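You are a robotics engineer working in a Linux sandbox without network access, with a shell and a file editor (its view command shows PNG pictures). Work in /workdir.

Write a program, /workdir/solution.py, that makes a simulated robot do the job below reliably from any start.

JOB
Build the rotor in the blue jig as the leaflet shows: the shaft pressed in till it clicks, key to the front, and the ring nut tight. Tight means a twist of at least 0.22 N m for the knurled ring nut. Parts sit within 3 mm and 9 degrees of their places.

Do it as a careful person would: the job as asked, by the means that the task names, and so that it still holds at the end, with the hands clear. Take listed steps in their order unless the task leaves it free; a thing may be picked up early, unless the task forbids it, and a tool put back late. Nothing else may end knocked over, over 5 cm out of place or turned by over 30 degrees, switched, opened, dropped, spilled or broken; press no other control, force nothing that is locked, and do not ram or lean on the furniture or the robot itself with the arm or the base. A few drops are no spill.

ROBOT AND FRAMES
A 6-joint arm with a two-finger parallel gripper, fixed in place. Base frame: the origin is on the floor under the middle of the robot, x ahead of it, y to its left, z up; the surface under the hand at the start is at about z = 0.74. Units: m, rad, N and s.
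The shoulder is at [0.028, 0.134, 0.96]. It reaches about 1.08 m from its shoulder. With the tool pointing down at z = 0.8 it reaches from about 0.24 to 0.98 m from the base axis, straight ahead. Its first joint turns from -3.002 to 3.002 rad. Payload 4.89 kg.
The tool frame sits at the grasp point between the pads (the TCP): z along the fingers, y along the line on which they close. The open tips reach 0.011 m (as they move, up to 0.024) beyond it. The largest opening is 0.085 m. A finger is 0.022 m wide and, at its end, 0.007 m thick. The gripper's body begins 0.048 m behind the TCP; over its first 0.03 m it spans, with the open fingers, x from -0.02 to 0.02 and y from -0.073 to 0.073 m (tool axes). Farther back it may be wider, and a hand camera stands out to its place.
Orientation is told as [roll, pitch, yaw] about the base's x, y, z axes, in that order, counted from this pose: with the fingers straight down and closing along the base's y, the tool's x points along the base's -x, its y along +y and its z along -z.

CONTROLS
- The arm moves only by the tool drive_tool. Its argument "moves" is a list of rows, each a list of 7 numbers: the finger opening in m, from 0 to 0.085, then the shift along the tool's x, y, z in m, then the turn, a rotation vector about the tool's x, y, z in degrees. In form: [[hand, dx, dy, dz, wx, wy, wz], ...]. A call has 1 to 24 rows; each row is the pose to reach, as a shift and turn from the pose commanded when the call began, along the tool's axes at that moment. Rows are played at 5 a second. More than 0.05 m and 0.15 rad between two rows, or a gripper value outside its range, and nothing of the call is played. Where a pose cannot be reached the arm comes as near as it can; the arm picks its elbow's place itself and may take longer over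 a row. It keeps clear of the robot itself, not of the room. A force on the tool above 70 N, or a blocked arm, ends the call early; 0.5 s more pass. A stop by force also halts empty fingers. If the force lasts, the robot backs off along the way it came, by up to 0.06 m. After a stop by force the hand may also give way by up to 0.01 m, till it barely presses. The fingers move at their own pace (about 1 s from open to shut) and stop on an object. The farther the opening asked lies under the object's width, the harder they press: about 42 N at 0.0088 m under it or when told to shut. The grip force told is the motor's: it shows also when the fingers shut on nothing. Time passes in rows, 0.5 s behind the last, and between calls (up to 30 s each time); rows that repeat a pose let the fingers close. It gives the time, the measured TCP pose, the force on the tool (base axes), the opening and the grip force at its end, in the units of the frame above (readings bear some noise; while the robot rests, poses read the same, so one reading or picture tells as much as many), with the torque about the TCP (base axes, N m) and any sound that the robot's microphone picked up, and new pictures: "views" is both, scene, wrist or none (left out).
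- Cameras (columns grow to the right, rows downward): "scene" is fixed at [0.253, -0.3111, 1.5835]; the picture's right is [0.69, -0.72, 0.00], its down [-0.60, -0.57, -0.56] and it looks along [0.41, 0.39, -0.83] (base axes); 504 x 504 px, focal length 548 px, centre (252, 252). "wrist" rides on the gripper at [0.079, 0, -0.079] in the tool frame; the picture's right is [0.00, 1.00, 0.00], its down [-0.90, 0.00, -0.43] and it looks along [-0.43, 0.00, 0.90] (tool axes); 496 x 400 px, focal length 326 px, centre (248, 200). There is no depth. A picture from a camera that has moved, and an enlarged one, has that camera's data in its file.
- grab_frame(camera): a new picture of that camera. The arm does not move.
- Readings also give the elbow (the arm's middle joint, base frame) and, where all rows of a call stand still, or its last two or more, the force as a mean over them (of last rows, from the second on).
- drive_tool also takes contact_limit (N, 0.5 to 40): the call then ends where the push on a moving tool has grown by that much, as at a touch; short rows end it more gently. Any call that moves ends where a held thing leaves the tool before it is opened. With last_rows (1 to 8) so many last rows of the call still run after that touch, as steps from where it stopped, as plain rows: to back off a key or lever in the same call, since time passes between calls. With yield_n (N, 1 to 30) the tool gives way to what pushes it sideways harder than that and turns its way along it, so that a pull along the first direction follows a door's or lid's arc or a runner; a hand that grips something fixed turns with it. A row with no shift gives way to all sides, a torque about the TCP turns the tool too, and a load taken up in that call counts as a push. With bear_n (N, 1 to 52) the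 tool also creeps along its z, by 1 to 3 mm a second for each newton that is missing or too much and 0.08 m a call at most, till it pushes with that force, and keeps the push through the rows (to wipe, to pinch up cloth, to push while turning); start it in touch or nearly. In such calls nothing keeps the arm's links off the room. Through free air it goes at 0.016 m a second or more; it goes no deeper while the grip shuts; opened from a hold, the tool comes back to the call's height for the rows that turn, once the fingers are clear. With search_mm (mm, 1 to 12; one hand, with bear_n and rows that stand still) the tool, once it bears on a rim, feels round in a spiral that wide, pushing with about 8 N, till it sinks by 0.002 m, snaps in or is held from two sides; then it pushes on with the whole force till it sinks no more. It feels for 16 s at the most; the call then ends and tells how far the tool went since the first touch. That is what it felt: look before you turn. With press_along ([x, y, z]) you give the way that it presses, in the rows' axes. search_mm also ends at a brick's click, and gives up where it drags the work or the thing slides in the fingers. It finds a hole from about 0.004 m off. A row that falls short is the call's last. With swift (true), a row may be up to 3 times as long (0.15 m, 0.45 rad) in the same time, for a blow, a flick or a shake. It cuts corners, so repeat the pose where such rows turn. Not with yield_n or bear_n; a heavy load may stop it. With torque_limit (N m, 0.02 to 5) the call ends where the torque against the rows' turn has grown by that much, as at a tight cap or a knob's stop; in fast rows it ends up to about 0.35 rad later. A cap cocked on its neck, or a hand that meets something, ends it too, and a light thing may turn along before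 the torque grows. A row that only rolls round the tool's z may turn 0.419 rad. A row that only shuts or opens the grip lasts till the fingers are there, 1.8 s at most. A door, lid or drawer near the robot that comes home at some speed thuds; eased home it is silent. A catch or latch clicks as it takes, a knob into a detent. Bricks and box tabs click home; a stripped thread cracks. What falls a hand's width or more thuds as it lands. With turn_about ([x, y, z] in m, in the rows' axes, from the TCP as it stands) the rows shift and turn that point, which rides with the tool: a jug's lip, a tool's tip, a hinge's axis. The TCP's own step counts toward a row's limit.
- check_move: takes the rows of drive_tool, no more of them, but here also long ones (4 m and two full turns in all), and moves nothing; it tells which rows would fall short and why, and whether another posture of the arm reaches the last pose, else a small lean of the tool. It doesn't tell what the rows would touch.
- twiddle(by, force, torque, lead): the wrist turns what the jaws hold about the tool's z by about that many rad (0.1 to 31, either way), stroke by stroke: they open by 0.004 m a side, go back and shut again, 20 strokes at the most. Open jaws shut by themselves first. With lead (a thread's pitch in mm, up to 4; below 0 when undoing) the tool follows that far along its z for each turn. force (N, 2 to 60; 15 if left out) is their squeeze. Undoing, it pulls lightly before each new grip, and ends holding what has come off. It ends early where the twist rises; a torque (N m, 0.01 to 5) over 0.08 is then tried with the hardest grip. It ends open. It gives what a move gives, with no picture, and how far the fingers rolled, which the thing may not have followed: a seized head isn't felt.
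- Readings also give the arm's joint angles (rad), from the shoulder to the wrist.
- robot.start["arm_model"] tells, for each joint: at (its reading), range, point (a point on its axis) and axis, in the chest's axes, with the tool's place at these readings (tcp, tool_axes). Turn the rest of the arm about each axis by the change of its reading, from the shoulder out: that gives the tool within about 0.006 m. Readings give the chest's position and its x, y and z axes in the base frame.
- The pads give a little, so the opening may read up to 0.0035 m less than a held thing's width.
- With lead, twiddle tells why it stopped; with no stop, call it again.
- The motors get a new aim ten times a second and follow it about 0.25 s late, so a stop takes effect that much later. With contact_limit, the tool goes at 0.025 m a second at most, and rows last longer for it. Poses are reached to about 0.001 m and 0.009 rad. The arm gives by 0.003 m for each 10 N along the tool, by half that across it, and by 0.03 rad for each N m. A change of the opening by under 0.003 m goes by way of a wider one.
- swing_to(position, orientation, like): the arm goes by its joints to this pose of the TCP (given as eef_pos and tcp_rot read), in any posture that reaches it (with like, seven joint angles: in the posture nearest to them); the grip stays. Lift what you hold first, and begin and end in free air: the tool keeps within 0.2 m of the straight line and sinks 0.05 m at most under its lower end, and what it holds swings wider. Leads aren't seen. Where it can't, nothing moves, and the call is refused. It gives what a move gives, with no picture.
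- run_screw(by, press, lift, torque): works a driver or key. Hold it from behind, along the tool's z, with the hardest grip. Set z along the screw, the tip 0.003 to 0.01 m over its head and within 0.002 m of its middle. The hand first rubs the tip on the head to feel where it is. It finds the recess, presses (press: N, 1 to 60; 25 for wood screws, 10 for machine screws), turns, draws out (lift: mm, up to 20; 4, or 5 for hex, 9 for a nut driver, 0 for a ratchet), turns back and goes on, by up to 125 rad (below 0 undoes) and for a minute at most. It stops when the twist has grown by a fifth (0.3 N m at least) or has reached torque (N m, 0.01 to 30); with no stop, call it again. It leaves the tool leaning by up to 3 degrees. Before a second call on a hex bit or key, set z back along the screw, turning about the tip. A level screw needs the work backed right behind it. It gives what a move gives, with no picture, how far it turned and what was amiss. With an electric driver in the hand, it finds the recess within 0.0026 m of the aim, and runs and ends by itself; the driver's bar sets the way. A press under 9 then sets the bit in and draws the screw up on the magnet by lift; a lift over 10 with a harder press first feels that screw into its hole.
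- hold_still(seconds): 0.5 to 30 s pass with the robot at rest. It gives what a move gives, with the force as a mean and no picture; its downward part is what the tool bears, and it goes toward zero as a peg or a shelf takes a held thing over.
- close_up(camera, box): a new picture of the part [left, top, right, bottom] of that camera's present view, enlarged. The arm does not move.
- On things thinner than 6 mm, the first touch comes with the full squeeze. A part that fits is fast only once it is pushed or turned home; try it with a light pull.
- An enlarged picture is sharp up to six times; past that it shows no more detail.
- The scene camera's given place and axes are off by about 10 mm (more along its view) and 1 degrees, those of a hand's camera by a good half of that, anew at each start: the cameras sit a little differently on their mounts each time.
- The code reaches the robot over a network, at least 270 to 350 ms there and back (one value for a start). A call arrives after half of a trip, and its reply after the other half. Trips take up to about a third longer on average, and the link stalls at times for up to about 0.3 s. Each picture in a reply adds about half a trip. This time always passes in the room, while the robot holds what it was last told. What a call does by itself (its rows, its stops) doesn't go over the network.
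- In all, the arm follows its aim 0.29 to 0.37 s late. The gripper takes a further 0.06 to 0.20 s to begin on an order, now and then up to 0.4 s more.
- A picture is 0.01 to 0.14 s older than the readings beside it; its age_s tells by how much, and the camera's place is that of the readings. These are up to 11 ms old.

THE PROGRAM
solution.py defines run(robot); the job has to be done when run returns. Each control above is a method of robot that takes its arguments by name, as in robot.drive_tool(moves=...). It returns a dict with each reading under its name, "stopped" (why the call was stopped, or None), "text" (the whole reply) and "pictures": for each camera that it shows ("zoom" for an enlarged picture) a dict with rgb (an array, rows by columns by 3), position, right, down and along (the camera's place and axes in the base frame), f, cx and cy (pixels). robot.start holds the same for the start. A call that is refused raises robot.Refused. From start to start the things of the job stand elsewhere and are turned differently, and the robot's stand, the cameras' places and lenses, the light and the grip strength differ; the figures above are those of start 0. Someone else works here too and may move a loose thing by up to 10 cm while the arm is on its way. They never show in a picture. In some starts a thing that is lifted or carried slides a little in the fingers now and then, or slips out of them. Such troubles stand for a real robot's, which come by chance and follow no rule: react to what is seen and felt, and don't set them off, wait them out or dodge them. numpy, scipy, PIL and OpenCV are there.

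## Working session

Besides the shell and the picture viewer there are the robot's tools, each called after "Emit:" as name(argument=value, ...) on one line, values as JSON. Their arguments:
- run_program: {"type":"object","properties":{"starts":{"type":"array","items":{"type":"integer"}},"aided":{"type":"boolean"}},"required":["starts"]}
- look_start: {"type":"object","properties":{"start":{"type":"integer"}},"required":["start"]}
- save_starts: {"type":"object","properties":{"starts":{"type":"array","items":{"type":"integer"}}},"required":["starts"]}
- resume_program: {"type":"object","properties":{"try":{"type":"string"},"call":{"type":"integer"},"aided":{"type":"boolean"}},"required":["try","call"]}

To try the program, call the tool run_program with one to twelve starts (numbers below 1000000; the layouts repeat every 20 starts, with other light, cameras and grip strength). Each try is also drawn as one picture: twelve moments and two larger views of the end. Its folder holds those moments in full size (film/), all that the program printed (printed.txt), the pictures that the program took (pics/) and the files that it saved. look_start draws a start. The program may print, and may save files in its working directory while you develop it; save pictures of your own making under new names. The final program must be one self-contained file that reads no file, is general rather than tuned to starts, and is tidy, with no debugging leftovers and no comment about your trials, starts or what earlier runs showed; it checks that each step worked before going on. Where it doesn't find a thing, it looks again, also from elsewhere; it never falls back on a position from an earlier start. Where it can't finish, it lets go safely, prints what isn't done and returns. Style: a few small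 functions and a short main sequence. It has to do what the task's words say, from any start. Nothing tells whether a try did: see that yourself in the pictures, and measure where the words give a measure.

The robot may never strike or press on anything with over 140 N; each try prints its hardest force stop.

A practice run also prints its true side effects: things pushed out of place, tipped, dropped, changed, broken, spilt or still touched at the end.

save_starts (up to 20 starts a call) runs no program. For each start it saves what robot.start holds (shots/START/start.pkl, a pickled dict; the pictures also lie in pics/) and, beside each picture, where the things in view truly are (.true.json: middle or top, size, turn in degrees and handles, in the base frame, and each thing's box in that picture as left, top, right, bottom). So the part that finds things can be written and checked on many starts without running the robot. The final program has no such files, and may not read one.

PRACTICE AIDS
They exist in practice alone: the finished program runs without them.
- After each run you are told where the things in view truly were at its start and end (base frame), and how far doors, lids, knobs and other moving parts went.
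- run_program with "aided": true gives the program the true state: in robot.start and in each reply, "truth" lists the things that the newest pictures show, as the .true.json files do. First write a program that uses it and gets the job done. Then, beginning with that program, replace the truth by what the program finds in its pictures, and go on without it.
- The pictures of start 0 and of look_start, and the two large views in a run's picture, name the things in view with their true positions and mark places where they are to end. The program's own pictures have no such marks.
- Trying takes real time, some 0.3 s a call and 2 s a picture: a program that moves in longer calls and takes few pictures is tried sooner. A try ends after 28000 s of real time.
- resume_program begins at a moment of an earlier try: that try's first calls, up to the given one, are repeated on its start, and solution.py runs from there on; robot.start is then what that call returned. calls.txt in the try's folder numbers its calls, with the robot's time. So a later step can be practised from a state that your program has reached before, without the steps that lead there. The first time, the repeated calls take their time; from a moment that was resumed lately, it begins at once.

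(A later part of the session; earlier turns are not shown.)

View /workdir/v/a.png

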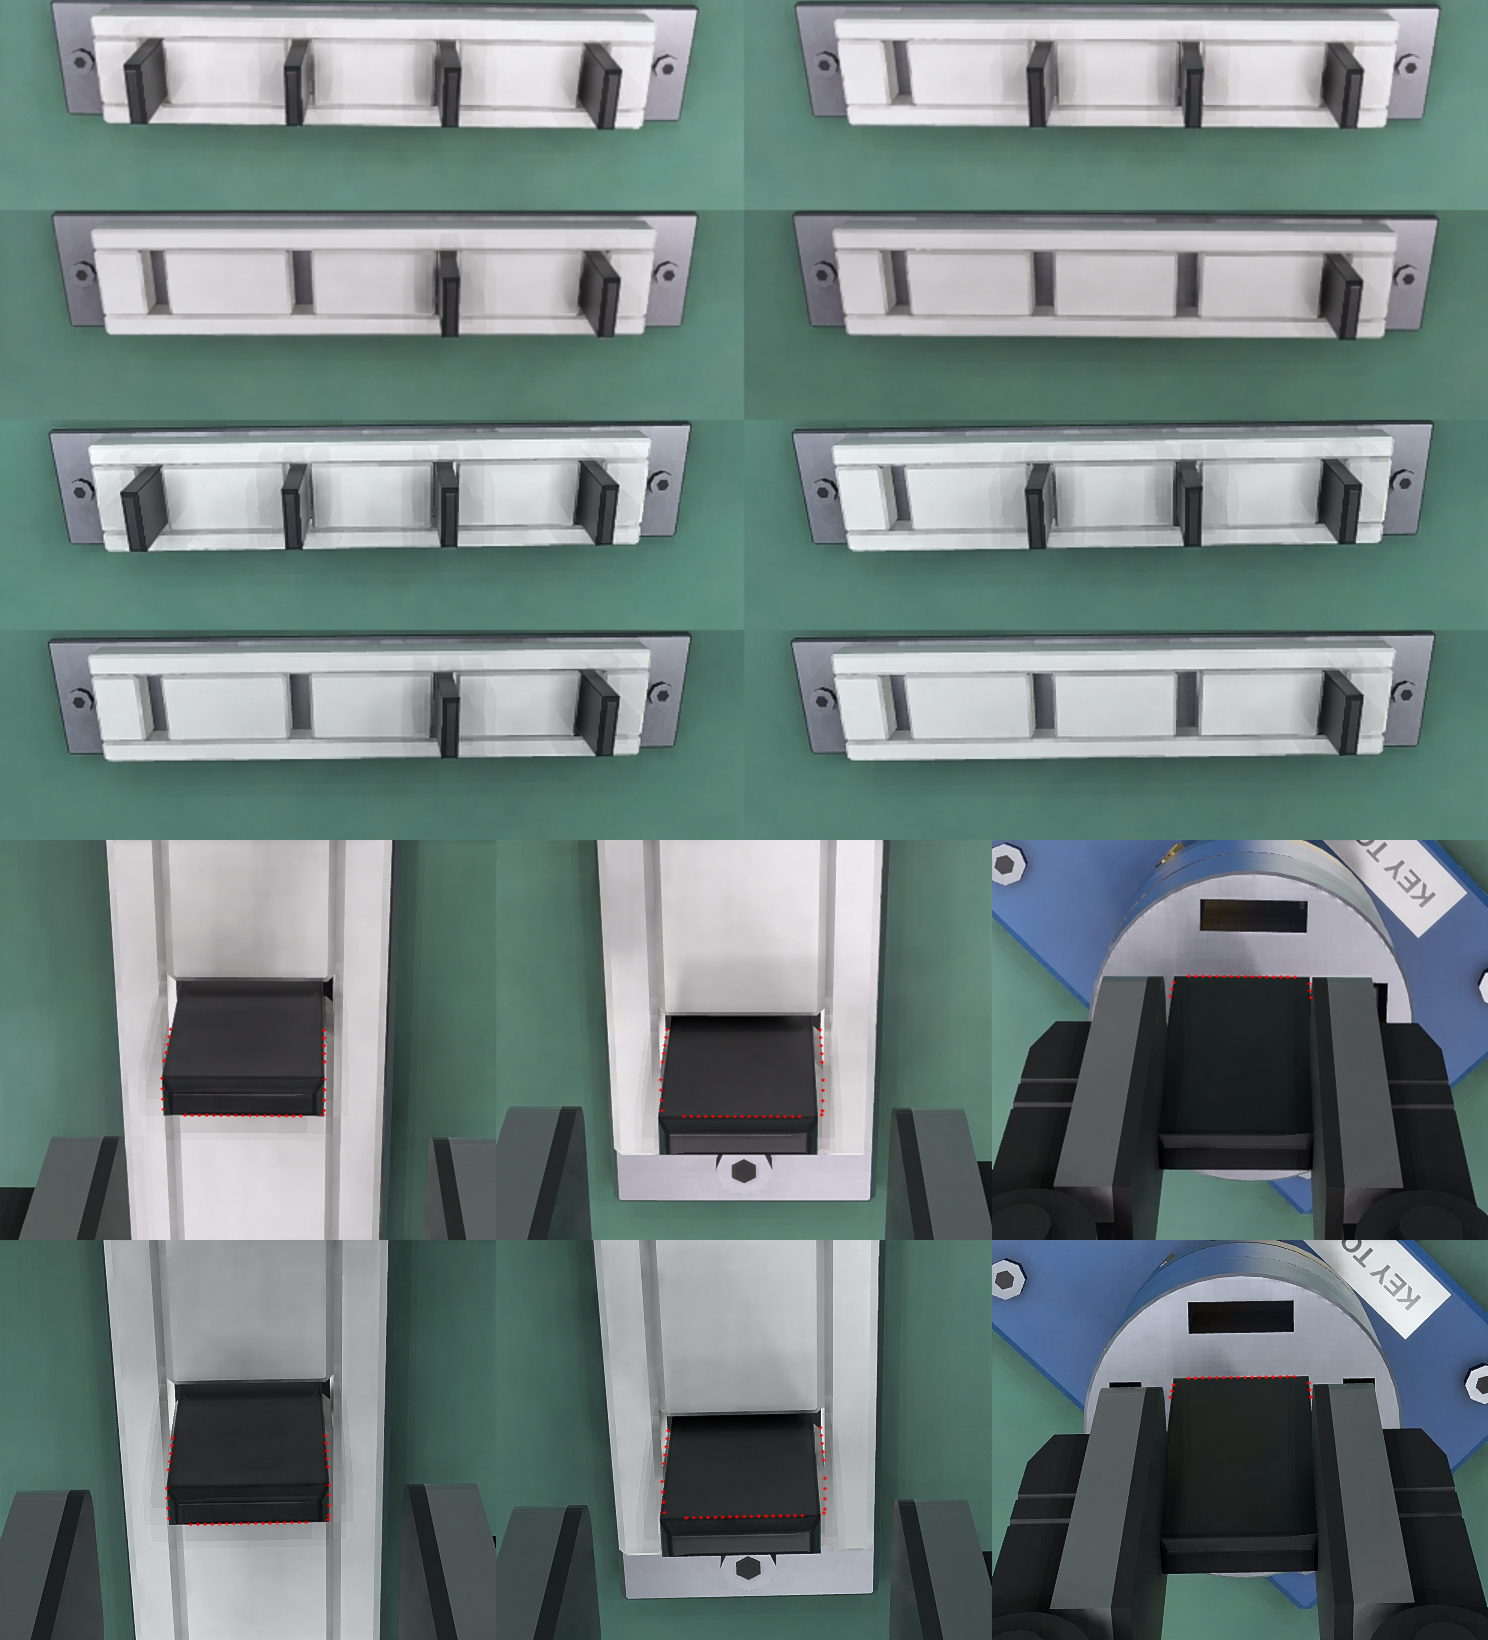

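```bash
cd /workdir && ls && wc -l src/*.py && cat build.sh && cat src/a_core.py
```

```text
__pycache__
base.py
build.sh
dev.py
harness
ins.py
lg.sh
log.txt
mont.py
pics
runs
shots
solution.py
src
src_v1
src_v2
src_v3
src_v3b
src_v4a
start0
t1.py
t2.py
t20.py
t21.py
t22.py
t23.py
t24.py
t25.py
t26.py
t27.py
t28.py
t29.py
t3.py
t30.py
t31.py
t32.py
t4.py
t40.py
t41.py
t42.py
t43.py
t44.py
t45.py
t46.py
t47.py
t48.py
t49.py
t5.py
t50.py
t51.py
t52.py
t53.py
t54.py
t55.py
t56.py
t57.py
t58.py
v
vis.py
  351 src/a_core.py
   85 src/b_survey.py
  109 src/c_arm.py
  101 src/d_cell.py
   91 src/e_hold.py
  148 src/f_find.py
  253 src/g_job.py
   43 src/z_dbg.py
 1181 total
#!/bin/bash
cd /workdir
if [ "$1" = final ]; then cat src/[a-y]_*.py | grep -v '# dbg$' > solution.py; else cat src/*.py > solution.py; fi
python3 -m py_compile solution.py
"""Build the rotor in the blue jig: shaft, end ring, two packs, four magnets, end ring, nut, bearing.

Every part is found with the hand camera by fitting its edges, measured again in the fingers,
lowered under a force limit, and checked in a picture before the next one is fetched.
Poses are 4 x 4 matrices in the base frame. A part's own frame sits in the middle of its top face,
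x toward its key; the hand's frame sits at the TCP, z up along the fingers, x away from the camera.
"""
import re
from collections import namedtuple
from contextlib import suppress
from copy import copy

import cv2
import numpy as np
from numpy.linalg import inv, norm
from scipy.ndimage import gaussian_filter1d, label
from scipy.spatial import cKDTree
from scipy.spatial.transform import Rotation

MM = 0.001
DEG = np.pi / 180
ROUND = 1e-9
TABLE = 0.74
OPEN = 0.085
TIGHT, FIRM = 0.23, 0.35
THREAD_PITCH = 1.75
ATTEMPTS = 10
TOOL_AXES = np.diag([-1.0, 1.0, -1.0])


class Unfinished(Exception):
    """A step that could not be done."""


class Slipped(Exception):
    """The held part has left the fingers."""


# ---------------------------------------------------------------- geometry

def at(x=0.0, y=0.0, z=0.0, roll=0.0, pitch=0.0, yaw=0.0):
    pose = np.eye(4)
    pose[:3, :3] = Rotation.from_euler("xyz", [roll, pitch, yaw]).as_matrix()
    pose[:3, 3] = x, y, z
    return pose


def coords(pose):
    return np.r_[pose[:3, 3], Rotation.from_matrix(pose[:3, :3]).as_euler("xyz")]


def wrap(angle, period=2 * np.pi):
    return (angle + period / 2) % period - period / 2


def lean(pose):
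    return np.arccos(np.clip(pose[2, 2], -1, 1))


def put(pose, edges):
    """Edges are rows of a point and its tangent; this moves them by a pose."""
    return np.hstack([edges[:, :3] @ pose[:3, :3].T + pose[:3, 3], edges[:, 3:] @ pose[:3, :3].T])


def line(a, b, n):
    a, b = np.array(a) * MM, np.array(b) * MM
    points = a + (b - a) * np.linspace(0.1, 0.9, n)[:, None]
    return np.hstack([points, np.tile((b - a) / norm(b - a), (n, 1))])


def chain(corners, n):
    return np.vstack([line(a, b, n) for a, b in zip(corners, corners[1:])])


def rectangle(x0, x1, half, z, n):
    return chain([(x0, -half, z), (x1, -half, z), (x1, half, z), (x0, half, z), (x0, -half, z)], n)


def circle(radius, z, n, start=0, end=360):
    t = (start + (np.arange(n) + 0.5) / n * (end - start)) * DEG
    return np.c_[radius * MM * np.cos(t), radius * MM * np.sin(t), z * MM + 0 * t, -np.sin(t), np.cos(t), 0 * t]


def fixed(*edges):
    """A model is a function from the eye, a point in its own frame, to the edges that show from there."""
    return lambda eye: np.vstack(edges)


def hull(corners):
    """The model of a convex body: its outline."""
    def outline(eye):
        sight = eye / MM - corners.mean(0)
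        seen = Rotation.align_vectors([[0, 0, 1]], [sight])[0].apply(corners - eye / MM)
        seen = np.float32(seen[:, :2] / seen[:, 2:] * norm(sight))
        ring = cv2.convexHull(seen, returnPoints=False).ravel()
        return np.vstack([line(corners[a], corners[b], int(norm(seen[a] - seen[b])))
                          for a, b in zip(ring, np.roll(ring, 1))])
    return outline


def lathed(*edges):
    """The model of a round body: edges whose x is turned toward the eye."""
    return lambda eye: put(at(yaw=np.arctan2(eye[1], eye[0])), np.vstack(edges))


# ---------------------------------------------------------------- the parts (edge models in mm)

KEYED_DISC = np.vstack([circle(28.25, 0, 40), circle(7.15, 0, 22, 30, 330),
                        chain([(6.5, -2.95, 0), (9.72, -2.95, 0), (9.72, 2.95, 0), (6.5, 2.95, 0)], 5)])
SLOT_EDGES = rectangle(-2.84, 2.84, 9.32, 0, 4)
SLOTS = [at(yaw=a * DEG) @ at(0.02096) for a in (-135, 135, -45, 45)]
JIG_EDGES = np.vstack(
    [put(at(z=-0.0276), rectangle(26, 42, 30, 0, 10)), circle(22, 0, 36), circle(7.2, 0, 16, 52, 308),
     line((4.7, -5.4, 0), (4.7, 5.4, 0), 6)]
    + [put(at(x, y), circle(2.2, -25, 8)) for x in (-0.032, 0.032) for y in (-0.052, 0.052)])
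JIG_HEIGHT, STAND_HEIGHT, TRAY_FLOOR = 0.038, 0.0265, 0.004
COLLAR, SHAFT_RISE = 0.006, 0.0911
MAGNET_BLOCK = hull(np.array([(i * (2.5 - inset), j * (9 - inset), z) for i in (-1, 1) for j in (-1, 1)
                              for inset, z in ((1, 0), (0, -2), (0, -33), (1, -35))]))


def flanks(radius, top, bottom, n):
    return np.vstack([line((0, y, top), (0, y, bottom), n) for y in (-radius, radius)])


SHAFT_ROUNDS = np.vstack([flanks(7, -40, -72, 8), flanks(5, -5, -22, 3), circle(3.6, 0, 16),
                          circle(12, -85.1, 22, -110, 110), circle(12, -91.1, 16, -80, 80)])
SHAFT_SIDE = lathed(flanks(7, -36, -85, 20), flanks(5, -3, -22, 8), flanks(7, -93, -110, 7), circle(3.6, 0, 5, -60, 60),
                    *[circle(r, z, 8, -70, 70) for r, z in ((12, -85.1), (12, -91.1), (6.5, -111))])


def shaft_edges(eye):
    """The model of the upright shaft; its key shows from the front only."""
    side = np.arctan2(eye[1], eye[0])
    key = [line((9.25, -2.65, -85.1), (9.25, 2.65, -85.1), 5)]
    for s in (-1, 1):
        x = 6.5 if s * side > 17 * DEG else 9.25
        key.append(line((x, s * 2.65, -87), (x, s * 2.65, -40), 16))
    return np.vstack([put(at(yaw=side), SHAFT_ROUNDS)] + key * bool(abs(side) < 90 * DEG))


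def plain(rgb):
    return rgb


def brightened(rgb):
    return 16 * np.sqrt(rgb)


def dimmed(rgb):
    return np.minimum(rgb, np.median(rgb, axis=(0, 1)))


def redness(rgb):
    return np.maximum(rgb[..., [0] * 3] - rgb[..., [1] * 3] + 100, 0)


# grip: how far the finger tips go below its top; period: the turn after which it fits again;
# frame: depth of the middle and radius of a close picture; slop: how far its real edges stray from the model
Part = namedtuple("Part", "name length width height grip period frame edges tone slop", defaults=(plain, 0.2 * MM))
JIG = Part("jig", 0.09, 0.13, JIG_HEIGHT, 0, 2 * np.pi, (0.015, 0.07), fixed(JIG_EDGES), slop=0)
SHAFT = Part("shaft", 0.010, 0.010, 0.111, 0.022, 2 * np.pi, (0.04, 0.042), shaft_edges)
RING = Part("end ring", 0.058, 0.058, 0.008, 0.0068, 2 * np.pi, (0, 0.034), fixed(KEYED_DISC))
PACK = Part("lamination pack", 0.058, 0.058, 0.018, 0.013, 2 * np.pi, (0, 0.034),
            fixed(KEYED_DISC, *[put(slot, SLOT_EDGES) for slot in SLOTS]))
MAGNET = Part("magnet", 0.005, 0.018, 0.035, 0.014, np.pi, (0.015, 0.021), MAGNET_BLOCK, brightened, 0.25 * MM)
NUT = Part("ring nut", 0.034, 0.034, 0.013, 0.0115, ROUND, (0.005, 0.023),
           lathed(circle(6.6, 0, 24), circle(9.1, 0, 12, -80, 80), circle(16.6, -2, 47), circle(16.6, -13, 17, -60, 60)),
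           brightened, 0.4 * MM)
BEARING = Part("ball bearing", 0.026, 0.026, 0.008, 0.0068, ROUND, (0, 0.018),
               fixed(circle(11.1, 0, 40), circle(7.2, 0, 30)), redness)


def laid(part, length, width, height, period, edges, own):
    """The part as it lies after a fall, x toward the end that belongs on top; own is the frame of the edges."""
    return Part(part.name, length, width, height, min(height - MM, height / 2 + 0.006), period, part.frame,
                lambda eye: put(own, edges((inv(own) @ np.r_[eye, 1])[:3])))


def on_rim(part, thickness):
    faces = np.vstack([circle(part.width / 2 / MM - 0.4, z / MM, 20) for z in (0, -thickness)])[:, :3] / MM
    return laid(part, thickness, part.width, part.width, np.pi, hull(faces),
                at(thickness / 2, 0, -part.width / 2, pitch=90 * DEG))


SHAFT_SLOPE = 5 * DEG
FLIPPED_NUT = NUT._replace(edges=lathed(circle(6.1, 0, 24), circle(16.6, 0, 47), circle(16.6, -11, 17, -60, 60)))
POSTURES = {
    SHAFT.name: [laid(SHAFT, 0.111, 0.015, 0.016, 2 * np.pi, SHAFT_SIDE,
                      at(z=-0.007, pitch=90 * DEG + SHAFT_SLOPE) @ at(z=0.0555)), SHAFT],
    MAGNET.name: [laid(MAGNET, 0.035, 0.018, 0.005, np.pi, MAGNET_BLOCK, at(0.0175, 0, -0.0025, pitch=90 * DEG)),
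                  laid(MAGNET, 0.035, 0.005, 0.018, np.pi, MAGNET_BLOCK, at(0.0175, 0, -0.009, 90 * DEG, 0, 90 * DEG)),
                  MAGNET],
    NUT.name: [NUT, FLIPPED_NUT, on_rim(NUT, 0.011)],
    **{part.name: [part, on_rim(part, part.height)] for part in (RING, PACK, BEARING)}}


def only(part, shows):
    """The part with just the edges for which shows(points, eye) holds."""
    return part._replace(edges=lambda eye: (edges := part.edges(eye))[shows(edges[:, :3], eye)])


def beside_shaft(points, eye):
    toward = eye[:2] / norm(eye[:2])
    return (points[:, :2] @ toward > 0) | (abs(points[:, :2] @ (toward[::-1] * (1, -1))) > 0.007)


MAGNET_IN_TRAY = only(MAGNET, lambda points, eye: points[:, 2] > -0.013)
MAGNET_IN_HAND = only(MAGNET, lambda points, eye: (points[:, 2] > -MM) | (points[:, 2] < -0.023))
SLOT_RIM = MAGNET._replace(edges=fixed(rectangle(-2.84, 2.84, 9.32, 0, 8)), tone=plain, frame=(0, 0.015))


# ---------------------------------------------------------------- pictures and edge fitting

class View:
    """A picture with its camera; mount corrects the camera's given place and axes."""

    def __init__(self, picture, mount=np.zeros(6)):
        self.rgb = np.asarray(picture["rgb"], np.float32)
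        self.f = picture["f"]
        self.centre = np.array([picture["cx"], picture["cy"]]) - 0.5
        u, _, vt = np.linalg.svd(np.array([picture["right"], picture["down"], picture["along"]]).T)
        self.given = at(*picture["position"])
        self.given[:3, :3] = u @ vt
        self.mounted(mount)

    def mounted(self, mount):
        pose = self.given @ at(*mount)
        self.eye, self.axes = pose[:3, 3], pose[:3, :3]
        return self

    def toned(self, tone):
        view = copy(self)
        view.rgb = tone(self.rgb)
        return view

    def eye_in(self, pose):
        return (self.eye - pose[:3, 3]) @ pose[:3, :3]

    def pixels(self, length, pose):
        """How many pixels, one at least, that length spans at the pose."""
        return max(1, round(length * self.f / norm(self.eye - pose[:3, 3])))

    def project(self, points):
        q = (np.asarray(points) - self.eye) @ self.axes
        return q[..., :2] / np.maximum(q[..., 2:], 1e-3) * self.f + self.centre

    def on_level(self, points, z):
        """Where the rays through these points meet the height z."""
        ray = points - self.eye
        return (self.eye + ray * (z - self.eye[2]) / ray[..., 2:])[..., :2]

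    def sample(self, pixels, border=cv2.BORDER_REPLICATE):
        pixels = pixels.astype(np.float32)
        return cv2.remap(self.rgb, pixels[..., 0], pixels[..., 1], cv2.INTER_LINEAR, borderMode=border)

    def plan(self, middle, cells, cell, border=cv2.BORDER_REPLICATE):
        """The picture as seen from straight above: columns along x, rows along y."""
        x, y = np.meshgrid(*[np.arange(-cells, cells + 1) * cell] * 2)
        return self.sample(self.project(np.dstack([x, y, 0 * x]) + middle), border)


def edge_scores(view, part, guesses, n, cell):
    """For each guess, how well the part's edges lie on the picture's when it is shifted by up to n cells."""
    middle = guesses[0][:3, 3]
    outlines = []
    for guess in guesses:
        edges = put(guess, part.edges(view.eye_in(guess)))
        points = view.on_level(edges[:, :3], middle[2])
        along = view.on_level(edges[:, :3] + 1e-4 * edges[:, 3:], middle[2]) - points
        bins = np.round(np.arctan2(along[:, 1], along[:, 0]) / (np.pi / 8)).astype(int) % 8
        outlines.append((np.round((points - middle[:2]) / cell).astype(int), bins))
    cells = n + max(abs(points).max() for points, _ in outlines) + 1
    plan = cv2.GaussianBlur(np.log(view.toned(part.tone).plan(middle, cells, cell) + 20), (0, 0), 1.0)
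    gx, gy = cv2.Sobel(plan, -1, 1, 0) / 8, cv2.Sobel(plan, -1, 0, 1) / 8
    across = np.array([norm(np.cos(a) * gy - np.sin(a) * gx, axis=2) for a in np.arange(8) * np.pi / 8])
    strength = across ** 3 / (across.max(0) ** 2 + 1e-9) / (across.max(0) + 0.04)
    for points, bins in outlines:
        yield sum(strength[k, j - n:j + n + 1, i - n:i + n + 1] for (i, j), k in zip(points + cells, bins)) / len(bins)


def match(views, part, guesses, span, cell=0.4 * MM):
    """The guess, shifted level by up to span, that agrees best with the pictures; and its score."""
    n = int(span / cell)
    scores = map(sum, zip(*[edge_scores(view, part, guesses, n, cell) for view in views]))
    score, guess = max(zip(scores, guesses), key=lambda pair: pair[0].max())
    j, i = np.unravel_index(score.argmax(), score.shape)
    return at((i - n) * cell, (j - n) * cell) @ guess, score[j, i]


def trace(view, edges, reach):
    """For each model point, the strongest picture edge within reach pixels: place, normal, found."""
    pixels = view.project(edges[:, :3])
    along = view.project(edges[:, :3] + 1e-4 * edges[:, 3:]) - pixels
    along /= norm(along, axis=1)[:, None] + 1e-12
    normal = along[:, ::-1] * [1, -1]
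    steps = np.arange(-reach - 2, reach + 2.1, 0.5)
    ray = pixels[:, None] + steps[:, None] * normal[:, None]
    profile = np.mean([view.sample(ray + k * along[:, None]) for k in (-1.5, 0, 1.5)], axis=0)
    slope = 2 * norm(gaussian_filter1d(profile, 1.5, axis=1, order=1), axis=2)
    peaks = np.where(slope[:, 4:-4] >= np.maximum(slope[:, 3:-5], slope[:, 5:-3]), slope[:, 4:-4], 0)
    peak = peaks.argmax(1) + 4
    a, b, c = (slope[np.arange(len(edges)), peak + k] for k in (-1, 0, 1))
    inside = ((ray > 0) & (ray < np.array(view.rgb.shape[1::-1]) - 1)).all((1, 2))
    offset = steps[peak] + 0.25 * (a - c) / np.minimum(a - 2 * b + c, -1e-6)
    return pixels + normal * offset[:, None], normal, inside & (peaks.max(1) > 2.5)


def misfit(scene, x, traces):
    return np.concatenate([((view.project(edges[:, :3]) - place) * normal).sum(1)[found]
                           for (view, edges), (place, normal, found) in zip(scene(x), traces)])


def solve(scene, x, spread, traces, tolerance):
    """One robust Gauss-Newton step for the parameters x of scene(x), a list of (view, edges)."""
    r = misfit(scene, x, traces)
    jacobian = np.array([(misfit(scene, x + 1e-3 * d, traces) - r) * 1e3 for d in np.diag(spread)]).T
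    step = np.zeros(len(x))
    for k in range(8):
        weight = 1 / (1 + ((r + jacobian @ step) / (tolerance / (1.5 + k) + 0.2)) ** 2)
        step = -np.linalg.solve(jacobian.T * weight @ jacobian + np.eye(len(x)),
                                jacobian.T @ (weight * r) + x / spread)
    return x + step * spread


FIXED = 1e-6
LYING = np.array([5 * MM, 5 * MM, FIXED, FIXED, FIXED, 5 * DEG])
LEVEL = np.array([5 * MM, 5 * MM, 5 * MM, FIXED, FIXED, 5 * DEG])
FREE = np.array([5 * MM, 5 * MM, 5 * MM, 5 * DEG, 5 * DEG, 5 * DEG])
SAGGING = np.array([FIXED, 5 * MM, 5 * MM, FIXED, 5 * DEG, FIXED])


def locate(views, part, guesses, span, spread):
    """The pose of a part in the pictures, and the share of its edges that they bear out.

    spread says how far it may shift and turn from the best guess, in level axes with y to the picture's right.
    """
    rough, _ = match(views, part, guesses, span)
    models = [(view.toned(part.tone), part.edges(view.eye_in(rough))) for view in views]
    axes = at(*rough[:3, 3], yaw=np.arctan2(-views[0].axes[0, 0], views[0].axes[1, 0]))
    slop = max(1, part.slop * views[0].f / norm(views[0].eye - rough[:3, 3]))

    def scene(x):
        return [(view, put(axes @ at(*x) @ inv(axes) @ rough, edges)) for view, edges in models]

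    x = np.zeros(6)
    for reach in np.round(np.array([6, 4, 3, 2]) * slop):
        traces = [trace(view, edges, reach) for view, edges in scene(x)]
        x = solve(scene, x, spread, traces, reach)
    share = np.sum(abs(misfit(scene, x, traces)) < slop) / sum(len(edges) for _, edges in models)
    return axes @ at(*x) @ inv(axes) @ rough, share
```

```bash
cd /workdir && cat src/b_survey.py src/c_arm.py src/d_cell.py
```

```text
# ---------------------------------------------------------------- what lies on the table

Thing = namedtuple("Thing", "kind place points")
HEIGHTS = {"jig": 0.012, "tray": 0.04, "stand": 0.026, RING.name: 0.008, PACK.name: 0.018,
           NUT.name: 0.013, BEARING.name: 0.008, "other": 0.025}


def classify(short, long, fill, tint, light):
    """A blob's kind from its size, and its pixels' tint and brightness against the table's."""
    warm, blue = tint.T
    if np.mean((blue > 0.35) & (warm < 0.25)) > 0.3 and 0.06 < short < 0.13 and 0.1 < long < 0.18:
        return "jig"
    if 0.14 < long < 0.26 and short < 0.08:
        return "tray"
    if np.mean(blue < -0.08) > 0.4 and 0.045 < short and long < 0.085:
        return RING.name
    if np.mean(warm > 0.8) > 0.12 and 0.016 < short and long < 0.045:
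        return BEARING.name
    if 0.025 < short and long < 0.05:
        return NUT.name
    if 0.05 < short and long < 0.08 and fill < 0.84 and long < 1.3 * short:
        return PACK.name
    if 0.035 < short < 0.09 and long < 0.13:
        return "stand"
    return "other"


def things_in(view, cell=1.5 * MM):
    """The blobs that stand out from the green table, each with points (x, y, top) to keep clear of."""
    middle = np.r_[view.on_level(view.eye + view.axes[:, 2], TABLE + 0.008), TABLE + 0.008]
    cells = int(0.55 / cell)
    plan = view.plan(middle, cells, cell, cv2.BORDER_CONSTANT)
    seen = cv2.erode(np.uint8(plan.sum(2) > 0), np.ones((5, 5))) > 0
    red, green, blue = np.log(plan + 8).transpose(2, 0, 1)
    tint = np.dstack([red - green, blue - green])
    table = seen & (tint[..., 0] < -0.12) & (tint[..., 1] < 0.08)
    if table.sum() < 1000:
        return []
    tint -= np.median(tint[table], axis=0)
    light = green - np.median(green[table])
    solid = np.uint8(~seen | (tint[..., 0] > 0.2) | (tint[..., 1] > 0.3) | (light < -1.1))
    solid = cv2.morphologyEx(solid, cv2.MORPH_OPEN, np.ones((2, 2)))
    count, labels, boxes, _ = cv2.connectedComponentsWithStats(solid)
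    things = []
    for k in np.flatnonzero(boxes[1:, 4] * cell ** 2 > 50e-6) + 1:
        blob = labels == k
        outline = max(cv2.findContours(np.uint8(blob), cv2.RETR_EXTERNAL, cv2.CHAIN_APPROX_NONE)[0], key=len)
        place, size, _ = cv2.minAreaRect(outline)
        if (blob & ~seen).any():
            kind, bright = "wall", np.uint8(blob & seen & (light > 0.1))
            blob = cv2.morphologyEx(bright, cv2.MORPH_OPEN, np.ones((5, 5))) > 0
            heights = 0.02 + 3 * cell * cv2.distanceTransform(np.uint8(labels == k), cv2.DIST_L2, 3)
        else:
            fill = cv2.contourArea(outline) / max(size[0] * size[1], 1)
            kind = classify(*np.sort(size) * cell + cell, fill, tint[blob], light[blob])
            heights = np.full(blob.shape, HEIGHTS[kind])
            log_blob(kind, (np.array(place) - cells) * cell + middle[:2], np.sort(size) * cell + cell, fill, tint[blob], light[blob])  # dbg
        j, i = np.nonzero(blob[::3, ::3])
        points = np.c_[(np.c_[i, j] * 3 - cells) * cell + middle[:2], TABLE + heights[3 * j, 3 * i]]
        things.append(Thing(kind, (np.array(place) - cells) * cell + middle[:2], points))
    return things


def merge(views):
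    """The things of several views; of each, the sighting from most nearly above."""
    sightings = [(norm(thing.place - view.eye[:2]), thing) for view in views for thing in things_in(view)]
    things, walls = [], [np.zeros((0, 3))]
    for _, thing in sorted(sightings, key=lambda s: s[0]):
        if thing.kind == "wall":
            walls.append(thing.points)
        elif all(norm(t.place - thing.place) > 0.025 for t in things):
            things.append(thing)
    walls = np.vstack(walls)
    return things, walls[gaps(walls, points_of(things)) > 0.01]


def points_of(things):
    return np.vstack([np.zeros((0, 3))] + [thing.points for thing in things])


def gaps(points, others):
    """The level distance from each point to the nearest of the others."""
    return cKDTree(others[:, :2]).query(np.asarray(points)[..., :2])[0]


# ---------------------------------------------------------------- the arm

def tip_depth(opening):
    """How far the finger tips reach beyond the TCP at an opening."""
    return 0.057 * np.sqrt(1 - (opening / 0.114 - 0.103) ** 2) - 0.0328


def raised(pose, height):
    return at(z=max(height - pose[2, 3], 0)) @ pose


class Arm:
    """Drives the hand to absolute poses and takes pictures with the calibrated hand camera."""

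    def __init__(self, robot):
        self.robot = robot
        self.opening = OPEN
        self.mount = np.zeros(6)
        self.bias = np.zeros(3)
        self.heard = ""
        self.taken_at = None
        self.read(robot.start)
        self.camera = inv(self.pose) @ View(robot.start["pictures"]["wrist"]).given

    def read(self, reply):
        self.reply = reply
        self.pose = at(*(reply["eef_pos"] + self.bias), *reply["tcp_rot"])
        self.width = reply["grip_width"]
        self.stopped = reply["stopped"] or ""
        self.heard += str(reply.get("heard", ""))
        log_reply(self)  # dbg

    def path(self, goals, step):
        """Poses in small steps through the goals; the yaw goes the way that unwinds the wrist."""
        joints, start, poses = self.reply["joint angles"], coords(self.pose), []
        start[5] = joints[0] - joints[-1] + wrap(start[5] - joints[0] + joints[-1])
        for goal in map(coords, goals):
            n = int(max(norm((goal - start)[:3]), norm((goal - start)[3:]) / 2.7) / step) + 1
            poses += [at(*c) for c in np.linspace(start, goal, n + 1)[not poses:]]
            start = goal
        return poses

    def move(self, *goals, opening=None, step=0.045, rest=0, **guard):
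        """Go straight from goal to goal; False if the move was stopped or fell short."""
        self.opening = self.opening if opening is None else float(np.clip(opening, 0, OPEN))
        start, poses = self.pose, self.path(goals, step) + [goals[-1]] * rest
        for leg in np.array_split(poses, (len(poses) + 23) // 24):
            rows = [TOOL_AXES @ np.c_[m[:3, 3], Rotation.from_matrix(m[:3, :3]).as_rotvec(degrees=True)]
                    for m in inv(start) @ leg]
            self.read(self.robot.drive_tool(moves=[[self.opening, *row.T.ravel().tolist()] for row in rows], **guard))
            start = leg[-1]
            if "left the tool" in self.stopped:
                raise Slipped
            if self.stopped or norm((self.pose - start)[:3, 3]) > 0.02:
                return False
        return True

    def shift(self, x=0.0, y=0.0, z=0.0, yaw=0.0, **options):
        return self.move(at(x, y, z) @ self.pose @ at(yaw=yaw), **options)

    def grip(self, opening):
        self.shift(opening=opening, rest=1)

    def miss(self, goal, point=(0, 0, 0)):
        """The shift and turn that bring a point of the hand's frame to where goal has it."""
        return np.r_[((goal - self.pose) @ np.r_[point, 1])[:3], wrap(coords(goal)[5] - coords(self.pose)[5])]

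    def trim(self, goal, point):
        """Make up for the arm's small errors at that point."""
        for _ in range(4):
            x, y, _, yaw = self.miss(goal, point)
            if np.hypot(x, y) < 0.45 * MM and abs(yaw) < 0.7 * DEG:
                return
            self.shift(0.7 * x, 0.7 * y, yaw=yaw * (abs(yaw) > 0.5 * DEG))

    def travel(self, goal, height, opening=None):
        """Go to goal by way of a level at least at that height."""
        if self.pose[2, 3] < height - 0.02 and opening not in (None, self.opening):
            self.move(raised(self.pose, height))
        return self.move(raised(self.pose, height), raised(goal, height), goal, opening=opening)

    def look(self, point=None, radius=None):
        """A picture from the hand camera, enlarged to that radius round point if one is given."""
        if point is None:
            reply = self.robot.grab_frame(camera="wrist")
        else:
            whole = self.robot.start["pictures"]["wrist"]
            size = np.array(whole["rgb"].shape[1::-1])
            q = inv(self.pose @ self.camera @ at(*self.mount)) @ np.r_[point, 1]
            half = size / 2 * np.clip(whole["f"] * radius / q[2] / (size[1] / 2), 1 / 6, 0.95)
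            middle = np.clip(q[:2] / q[2] * whole["f"] + (whole["cx"], whole["cy"]), half, size - half)
            box = np.r_[middle - half, middle + half].round().astype(int).tolist()
            reply = self.robot.close_up(camera="wrist", box=box)
        view = View(reply["pictures"]["wrist" if point is None else "zoom"], self.mount)
        view.hand = view.given @ inv(self.camera)
        log_view(self, view, reply)  # dbg
        return view

    def look_at(self, part, pose, margin=0.003):
        depth, radius = part.frame
        return self.look((pose @ (0, 0, -depth, 1))[:3], radius + margin)

    def facing(self, point, distance, yaw=0.0, pitch=0.0, aside=(0, 0)):
        """The hand's pose from which the camera sees point at that distance, aside of the picture's middle."""
        turn = at(pitch=pitch, yaw=yaw)
        seen = turn @ self.camera @ np.r_[distance * np.r_[aside, 1], 1]
        return at(*(point - seen[:3])) @ turn


# ---------------------------------------------------------------- the table and the jig

TRAVEL = TABLE + 0.175
CARRY = TABLE + 0.205
SURVEY = TABLE + 0.44
PALM = 0.048
# distance, yaw and pitch of the hand camera, and the jig's place in its picture
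CALIBRATION_VIEWS = [(0.25, 0, 0, 0, 0), (0.25, 0, 22, 0.3, -0.25), (0.25, 0, -14, -0.3, -0.15),
                     (0.25, 80, 0, -0.3, -0.2), (0.14, 80, 0, 0, -0.05), (0.14, 0, 0, 0, -0.05),
                     (0.14, -80, 0, 0, -0.05), (0.25, -80, 0, 0.3, -0.2)]


class Cell:
    """The robot with what it knows of the table: the things on it, the jig and the stack's height."""

    def __init__(self, robot):
        self.arm = Arm(robot)
        self.take_in([View(robot.start["pictures"]["scene"])])
        jigs = self.places("jig")
        self.middle = jigs[0] if jigs else self.arm.pose[:2, 3] * (1.4, 0)
        self.jig = self.top = None
        self.stack = 0.0

    def take_in(self, views):
        self.views = views
        self.things, self.walls = merge(views)
        log_things(self, views)  # dbg

    def survey(self, shift=0.0):
        """Look straight down on the table from three places."""
        arm, views = self.arm, []
        for side in np.array([1, 0, -1]) * (1 if arm.pose[1, 3] > self.middle[1] else -1):
            point = np.r_[self.middle + (0.02 + shift, 0.28 * side - 0.03), TABLE]
            goal = arm.facing(point, SURVEY - TABLE, pitch=25 * DEG)
            arm.travel(goal, goal[2, 3], OPEN)
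            views.append(arm.look())
        self.take_in(views)

    def places(self, kind):
        return [thing.place for thing in self.things if thing.kind == kind]

    def forget(self, place):
        self.things = [thing for thing in self.things if norm(thing.place - place) > 0.02]

    def obstacles(self):
        """Points (x, y, top) of everything that stands on the table."""
        rotor = put(self.jig, np.vstack([circle(29, self.stack / MM, 24), circle(5, SHAFT_RISE / MM, 6)]))
        return np.vstack([points_of(self.things), self.walls, rotor[:, :3]])


def calibrate(cell):
    """Find the jig, and from several views of it the true mounting of the hand camera."""
    arm = cell.arm
    for shift in 0, -0.1, 0.1:
        cell.survey(shift)
        if cell.places("jig"):
            break
    else:
        raise Unfinished("the blue jig was not found")
    jig = at(*cell.places("jig")[0], TABLE + JIG_HEIGHT)
    turns = np.arange(0, 360, 3) * DEG
    views, traces, hands = [], [], []
    for distance, yaw, pitch, *aside in CALIBRATION_VIEWS:
        arm.move(arm.facing(jig[:3, 3] - (0, 0, 0.015), distance, yaw * DEG, pitch * DEG, aside), rest=3)
        view = arm.look_at(JIG, jig)
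        guesses = [jig @ at(z=z * MM, yaw=a) for a in turns for z in (0, -5, 5, -10, 10)]
        pose, share = locate([view], JIG, guesses, 0.028, FREE)
        log_fit(view, JIG, pose, share, "jig view")  # dbg
        if share > 0.6:
            views.append(view)
            traces.append(trace(view, put(pose, JIG_EDGES), 2))
            hands.append(arm.pose)
            jig, turns = at(*pose[:2, 3], jig[2, 3], yaw=coords(pose)[5]), [0]
    if len(views) < len(CALIBRATION_VIEWS) - 2:
        raise Unfinished("the jig could not be measured")

    def scene(x):
        return [(view.mounted(x[:6]), put(jig @ at(*x[6:]), JIG_EDGES)) for view in views]

    spread = np.array([10 * MM] * 3 + [DEG] * 3 + [20 * MM, 20 * MM, 0.1 * MM, FIXED, FIXED, 5 * DEG])
    x = np.zeros(12)
    for tolerance in 200, 20, 4, 3:
        x = solve(scene, x, spread, traces, tolerance)
    arm.mount, cell.jig = x[:6], jig @ at(*x[6:])
    log(f"mount {x[:6]*1000} jig {fmt(cell.jig)} rms {misfit(scene, x, traces).std():.2f}")  # dbg
    align_readings(arm, views, hands)
    cell.middle = cell.jig[:2, 3]
    cell.take_in([view.mounted(arm.mount) for view in cell.views])


def align_readings(arm, views, hands):
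    """Fix the camera's given place on the hand, and the offset between its frame and the TCP readings."""
    lhs = np.vstack([np.c_[hand[:3, :3], np.eye(3)] for hand in hands] + [np.diag([0, 0, 0, 0.3, 0.3, 100])[3:]])
    rhs = np.concatenate([view.given[:3, 3] - hand[:3, 3] for view, hand in zip(views, hands)] + [np.zeros(3)])
    arm.camera[:3, 3], arm.bias = np.linalg.lstsq(lhs, rhs, rcond=None)[0].reshape(2, 3)
    turns = [hand[:3, :3].T @ view.given[:3, :3] for view, hand in zip(views, hands)]
    arm.camera[:3, :3] = Rotation.from_matrix(turns).mean().as_matrix()
    log(f"camera {fmt(arm.camera)} bias {arm.bias*1000} res {1000*(lhs@np.r_[arm.camera[:3,3],arm.bias]-rhs).std():.2f}")  # dbg
    arm.read(arm.reply)
```

```bash
cd /workdir && cat src/e_hold.py src/f_find.py
```

```text
# ---------------------------------------------------------------- taking hold and setting down

def clearance(hand, opening, obstacles):
    """The level gap between the hand at this pose and whatever stands as high round it."""
    tip, half = -tip_depth(opening), opening / 2
    outline = [(x, s * y, z) for s in (-1, 1) for x in (-0.011, 0, 0.011) for y, z in (
        (half, tip), (half + 0.008, tip), (half + 0.015, tip + 0.02), (half + 0.03, tip + 0.04), (0.075, PALM))]
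    outline += [(x, y, 0.055) for x in (-0.06, -0.11) for y in (-0.03, 0, 0.03)]
    outline = np.array(outline) @ hand[:3, :3].T + hand[:3, 3]
    points = obstacles[norm(obstacles[:, :2] - hand[:2, 3], axis=1) < 0.15]
    distances = norm(outline[:, None, :2] - points[:, :2], axis=2)
    return min(distances[outline[:, 2:] < points[:, 2] + 0.004].min(initial=0.015), 10 * (outline[:, 2].min() - TABLE))


def from_above(part, pose):
    """The hand's pose for a plain grip across the part's width."""
    return pose @ at(z=tip_depth(part.width - 0.002) - part.grip)


def close_on(arm, width):
    """Shut the fingers; if they do not stop at that width, open them again and return False."""
    arm.grip(0)
    if abs(arm.width - width) > 0.004:
        arm.grip(width + 0.012)
        return False
    arm.taken_at = arm.pose
    return True


def let_go(arm):
    arm.grip(arm.width + 0.012)
    arm.taken_at = None


def lower(arm, hand, opening=None):
    """Go over this pose of the hand and come down to it, or till something is touched."""
    arm.travel(raised(hand, CARRY), CARRY, opening)
    if arm.move(at(z=0.025) @ hand, step=0.008, contact_limit=6):
        arm.move(hand, step=0.002, contact_limit=4)


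def set_down(arm, hand):
    lower(arm, at(z=-0.004) @ hand)
    let_go(arm)


def move_over(arm, width, start, end):
    """Take a thing of that width at one pose of the hand and set it down at another."""
    lower(arm, start, width + 0.012)
    if close_on(arm, width):
        set_down(arm, end @ inv(start) @ arm.pose)


# ---------------------------------------------------------------- setting a fallen part upright

def free_spot(cell):
    """The most open place in front of the jig; its x points sideways, away from the robot's middle."""
    spots = cell.middle + [(x, y) for x in (-0.15, -0.17) for y in np.arange(-0.3, 0.31, 0.02)]
    room = np.minimum(gaps(spots * (1, 0.55), cell.obstacles() * (1, 0.55, 1)), 0.08)
    spot = spots[np.argmax(room - 0.02 * abs(spots - cell.middle)[:, 1])]
    return at(*spot, TABLE, yaw=np.copysign(90 * DEG, spot[1]))


def relocate(cell, shape, pose, spot):
    """Lift the part from where it lies and lay it level on the spot, along the spot's x."""
    obstacles = cell.obstacles()
    inside = (obstacles[:, :2] - pose[:2, 3]) @ pose[:2, :2] / (np.array([shape.length, shape.width]) / 2 + 0.005)
    obstacles = obstacles[norm(inside, ord=3, axis=1) > 1]
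    grips = []
    for angle in np.arange(0, 360, 10 if shape.length == shape.width else 90):
        width = shape.width if angle % 180 == 0 else shape.length
        start = from_above(shape._replace(width=width), pose) @ at(yaw=angle * DEG)
        yaw = wrap(coords(spot)[5] + angle * DEG, shape.period) if shape.length != shape.width else 0
        end = from_above(shape._replace(width=width), at(*spot[:2, 3], TABLE + shape.height, yaw=yaw))
        if width < 0.07 and max(abs(coords(start)[5]), abs(yaw)) < 120 * DEG:
            merit = clearance(start, width + 0.012, obstacles) - 0.001 * coords(start)[5] ** 2
            grips.append((merit - 0.1 * abs(width - shape.width), width, start, end))
    log("relocate", [(round(g[0], 4), g[1], fmt(g[2]), fmt(g[3])) for g in [max(grips, key=lambda g: g[0])]])  # dbg
    move_over(cell.arm, *max(grips, key=lambda grip: grip[0])[1:])


def turn_up(cell, shape, pose, spot):
    """Give the part a quarter turn that brings its x end to the top, with a corner of the slanted pads."""
    turn = 90 * DEG + (SHAFT_SLOPE if shape.name == SHAFT.name else 0)
    corner = at(max(0.013, 0.45 * shape.length) - shape.length / 2, 0, max(MM, shape.height / 2 - 0.015) - shape.height)
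    grip = corner @ at(pitch=turn - 30 * DEG) @ at(-0.011, 0, tip_depth(shape.width - 0.002))
    upright = spot @ at(z=shape.length / 2, pitch=-turn) @ at(z=shape.height / 2)
    log("turn up", fmt(pose @ grip), fmt(upright @ grip))  # dbg
    move_over(cell.arm, shape.width, pose @ grip, upright @ grip)


# ---------------------------------------------------------------- finding the parts

def turned(part, pose, step=4 * DEG):
    """The pose at every turn that makes a difference to the part."""
    return [pose @ at(yaw=a) for a in np.arange(0, part.period + DEG, step)]


def turned_toward(part, pose, other):
    """The pose, turned as near to the other's yaw as makes no difference to the part."""
    surplus = coords(pose)[5] - coords(other)[5]
    return pose @ at(yaw=wrap(surplus, part.period) - surplus)


def has_colour(cell, view, part, pose):
    """Whether the top face has the part's colour; only a magnet's plain outline needs this proof."""
    red, green, _ = view.plan(pose[:3, 3], 3, 0.3 * MM).mean((0, 1)) / np.median(cell.views[0].rgb, axis=(0, 1))
    return part is not MAGNET or (red > 1.18 * green and green < 2)


def fit_near(views, shape, foot, level):
    """The shape's best pose near foot, and its merit: lying level there, or else raised and tilted."""
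    rises, tilts = ([0], [0]) if level else (np.arange(0, 0.03, 0.004), np.arange(-24, 25, 8) * DEG)
    guesses = [guess for z in rises for guess in turned(shape, at(*foot) @ at(z=z + shape.height), 8 * DEG)]
    pose, _ = match(views, shape, guesses, 0.015, MM)
    guesses = [pose @ at(z=z, roll=a, pitch=b) for z in ([0] if level else [0, -0.003, 0.003]) for a in tilts for b in tilts]
    pose, _ = match(views, shape, guesses, 0.004, 0.7 * MM)
    pose, share = locate(views, shape._replace(slop=0.6 * MM), turned(shape, pose), 0.0015, LYING if level else FREE)
    backed = [trace(view.toned(shape.tone), put(pose, shape.edges(view.eye_in(pose))), view.pixels(0.5 * MM, pose))[2]
              for view in views]
    return pose, (share + np.concatenate(backed).mean()) / 2 - (0 if level else 0.08)


def inspect(cell, part, place):
    """Look at a place from two sides: the way the part lies there and its pose, or None.

    A pack has all the edges of an end ring, so it is fitted as well when a ring is sought.
    """
    shapes, views, fits = POSTURES[part.name] + [PACK] * (part is RING), [], []
    foot = np.r_[place, cell.jig[2, 3] + cell.stack if norm(place - cell.middle) < 0.03 else TABLE]
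    for yaw in -50 * DEG, 50 * DEG:
        cell.arm.travel(at(*place, TRAVEL, yaw=yaw), TRAVEL, OPEN)
        views.append(cell.arm.look(foot + (0, 0, 0.01), max(shape.length for shape in shapes) / 2 + 0.02))
    for level in True, False:
        fits += [(shape, *fit_near(views, shape, foot, level)) for shape in shapes]
        shape, pose, merit = max(fits, key=lambda fit: fit[2])
        log_inspect(views, part, foot, level, fits)  # dbg
        if merit > 0.9:
            break
    genuine = shape.name == part.name and all(has_colour(cell, view, part, pose) for view in views)
    return (shape, pose) if merit > 0.78 and genuine else None


def find_loose(cell, part, place):
    """The part's pose once it stands upright and free on the table; it is set so if it lies otherwise."""
    spot = None
    for _ in range(6):
        found = inspect(cell, part, place)
        if found is None:
            return None
        shape, pose = found
        cell.forget(place)
        level = lean(pose) < DEG and abs(pose[2, 3] - TABLE - shape.height) < MM
        if level and shape is part and gaps(pose[:2, 3], cell.obstacles()) > part.width / 2 + 0.012:
            return find_shaft(cell, part, pose[:2, 3], pose[2, 3]) if part is SHAFT else pose
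        spot = free_spot(cell) if spot is None else spot
        along = turned_toward(shape, pose, spot)
        if level and shape is not part and norm((along - spot)[:2, 3]) < 0.03 and along[:3, 0] @ spot[:3, 0] > 0.94:
            turn_up(cell, shape, along, spot)
        else:
            relocate(cell, shape, pose, spot)
        place = spot[:2, 3]
    return None


def find_shaft(cell, part, place, top=TABLE + STAND_HEIGHT + SHAFT_RISE):
    """The pose of the upright shaft, from the side on which its key shows."""
    guess = at(*place, top)
    for yaw in 0, 120 * DEG, -120 * DEG:
        cell.arm.travel(at(*place, TRAVEL, yaw=yaw), TRAVEL, OPEN)
        view = cell.arm.look_at(part, guess, 0.012)
        for span in 0.016, 0.003:
            guesses = [at(*guess[:3, 3], yaw=yaw + np.pi + a) for a in np.arange(-64, 65, 4) * DEG]
            guess, share = locate([view], part, guesses, span, LYING)
        log_fit(view, part, guess, share, "find " + part.name)  # dbg
        if share > 0.6:
            return guess
        guess[:2, 3] = place
    return None


def find_magnet(cell, part, place):
    """The first magnet that stands in the tray: a dark stripe across its middle line."""
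    arm, top = cell.arm, TABLE + TRAY_FLOOR + part.height
    points = next(t for t in cell.things if t.place is place).points[:, :2]
    along = np.linalg.svd(points - points.mean(0), full_matrices=False)[2][0]
    tray = at(*place, top, yaw=np.arctan2(along[1], along[0]) % np.pi)
    arm.travel(raised(tray @ at(yaw=-np.pi / 2), TRAVEL), TRAVEL, OPEN)
    view = arm.look(tray[:3, 3], 0.085)
    offsets = np.arange(-85, 85) * MM
    strip = np.array([[tray @ (x, y * MM, -0.002, 1) for x in offsets] for y in range(-5, 6)])[..., :3]
    level = gaussian_filter1d(view.sample(view.project(strip)).mean((0, 2)), 1.5)
    stripes, count = label(level < 0.5 * np.median(level))
    log(f"tray stripes {count} min {level.min():.0f} med {np.median(level):.0f}")  # dbg
    for k in range(1, count + 1):
        pose, share = locate([view], MAGNET_IN_TRAY, [tray @ at(offsets[stripes == k].mean())], 0.002, LYING)
        log_fit(view, MAGNET_IN_TRAY, pose, share, "find " + part.name)  # dbg
        if share > 0.5:
            return at(*pose[:3, 3], yaw=coords(tray)[5])
    return None


def likely_places(cell, part):
    """Where the last survey shows something like the part, also on or against other things."""
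    tiles = np.unique(np.round(points_of(cell.things)[:, :2] / 0.05), axis=0) * 0.05
    views = [view.toned(dimmed if part is MAGNET else plain) for view in cell.views]
    ranked, places = [], []
    for shape in POSTURES[part.name]:
        hits = []
        for tile in tiles:
            k = np.argmin([norm(view.eye[:2] - tile) for view in views])
            guesses = turned(shape, at(*tile, TABLE + shape.height + 0.003), 6 * DEG)
            pose, score = match([views[k]], shape, guesses, 0.027, MM)
            if norm(pose[:2, 3] - cell.middle) > 0.03 and has_colour(cell, cell.views[k], part, pose):
                hits.append((score, pose[:2, 3]))
        ranked += enumerate(place for _, place in sorted(hits, key=lambda hit: -hit[0]))
    for _, place in sorted(ranked, key=lambda hit: hit[0]):
        if len(places) < 8 and all(norm(place - other) > 0.02 for other in places):
            places.append(place)
    log("likely", (np.array(places) * 1000).round().tolist())  # dbg
    return places


def find(cell, part):
    """The pose of such a part, ready to be picked; the table is searched anew if none is where it was."""
    kind, finder = {SHAFT.name: ("stand", find_shaft), MAGNET.name: ("tray", find_magnet)}.get(
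        part.name, (part.name, find_loose))
    for shift in None, 0, -0.08, 0.08:
        if shift is not None:
            cell.survey(shift)
        for place in sorted(cell.places(kind), key=lambda place: norm(place - cell.middle)):
            if (pose := finder(cell, part, place)) is not None:
                return pose
        for place in [] if shift is None else likely_places(cell, part):
            if (pose := find_loose(cell, part, place)) is not None:
                return pose
    raise Unfinished(f"no {part.name} was found")
```

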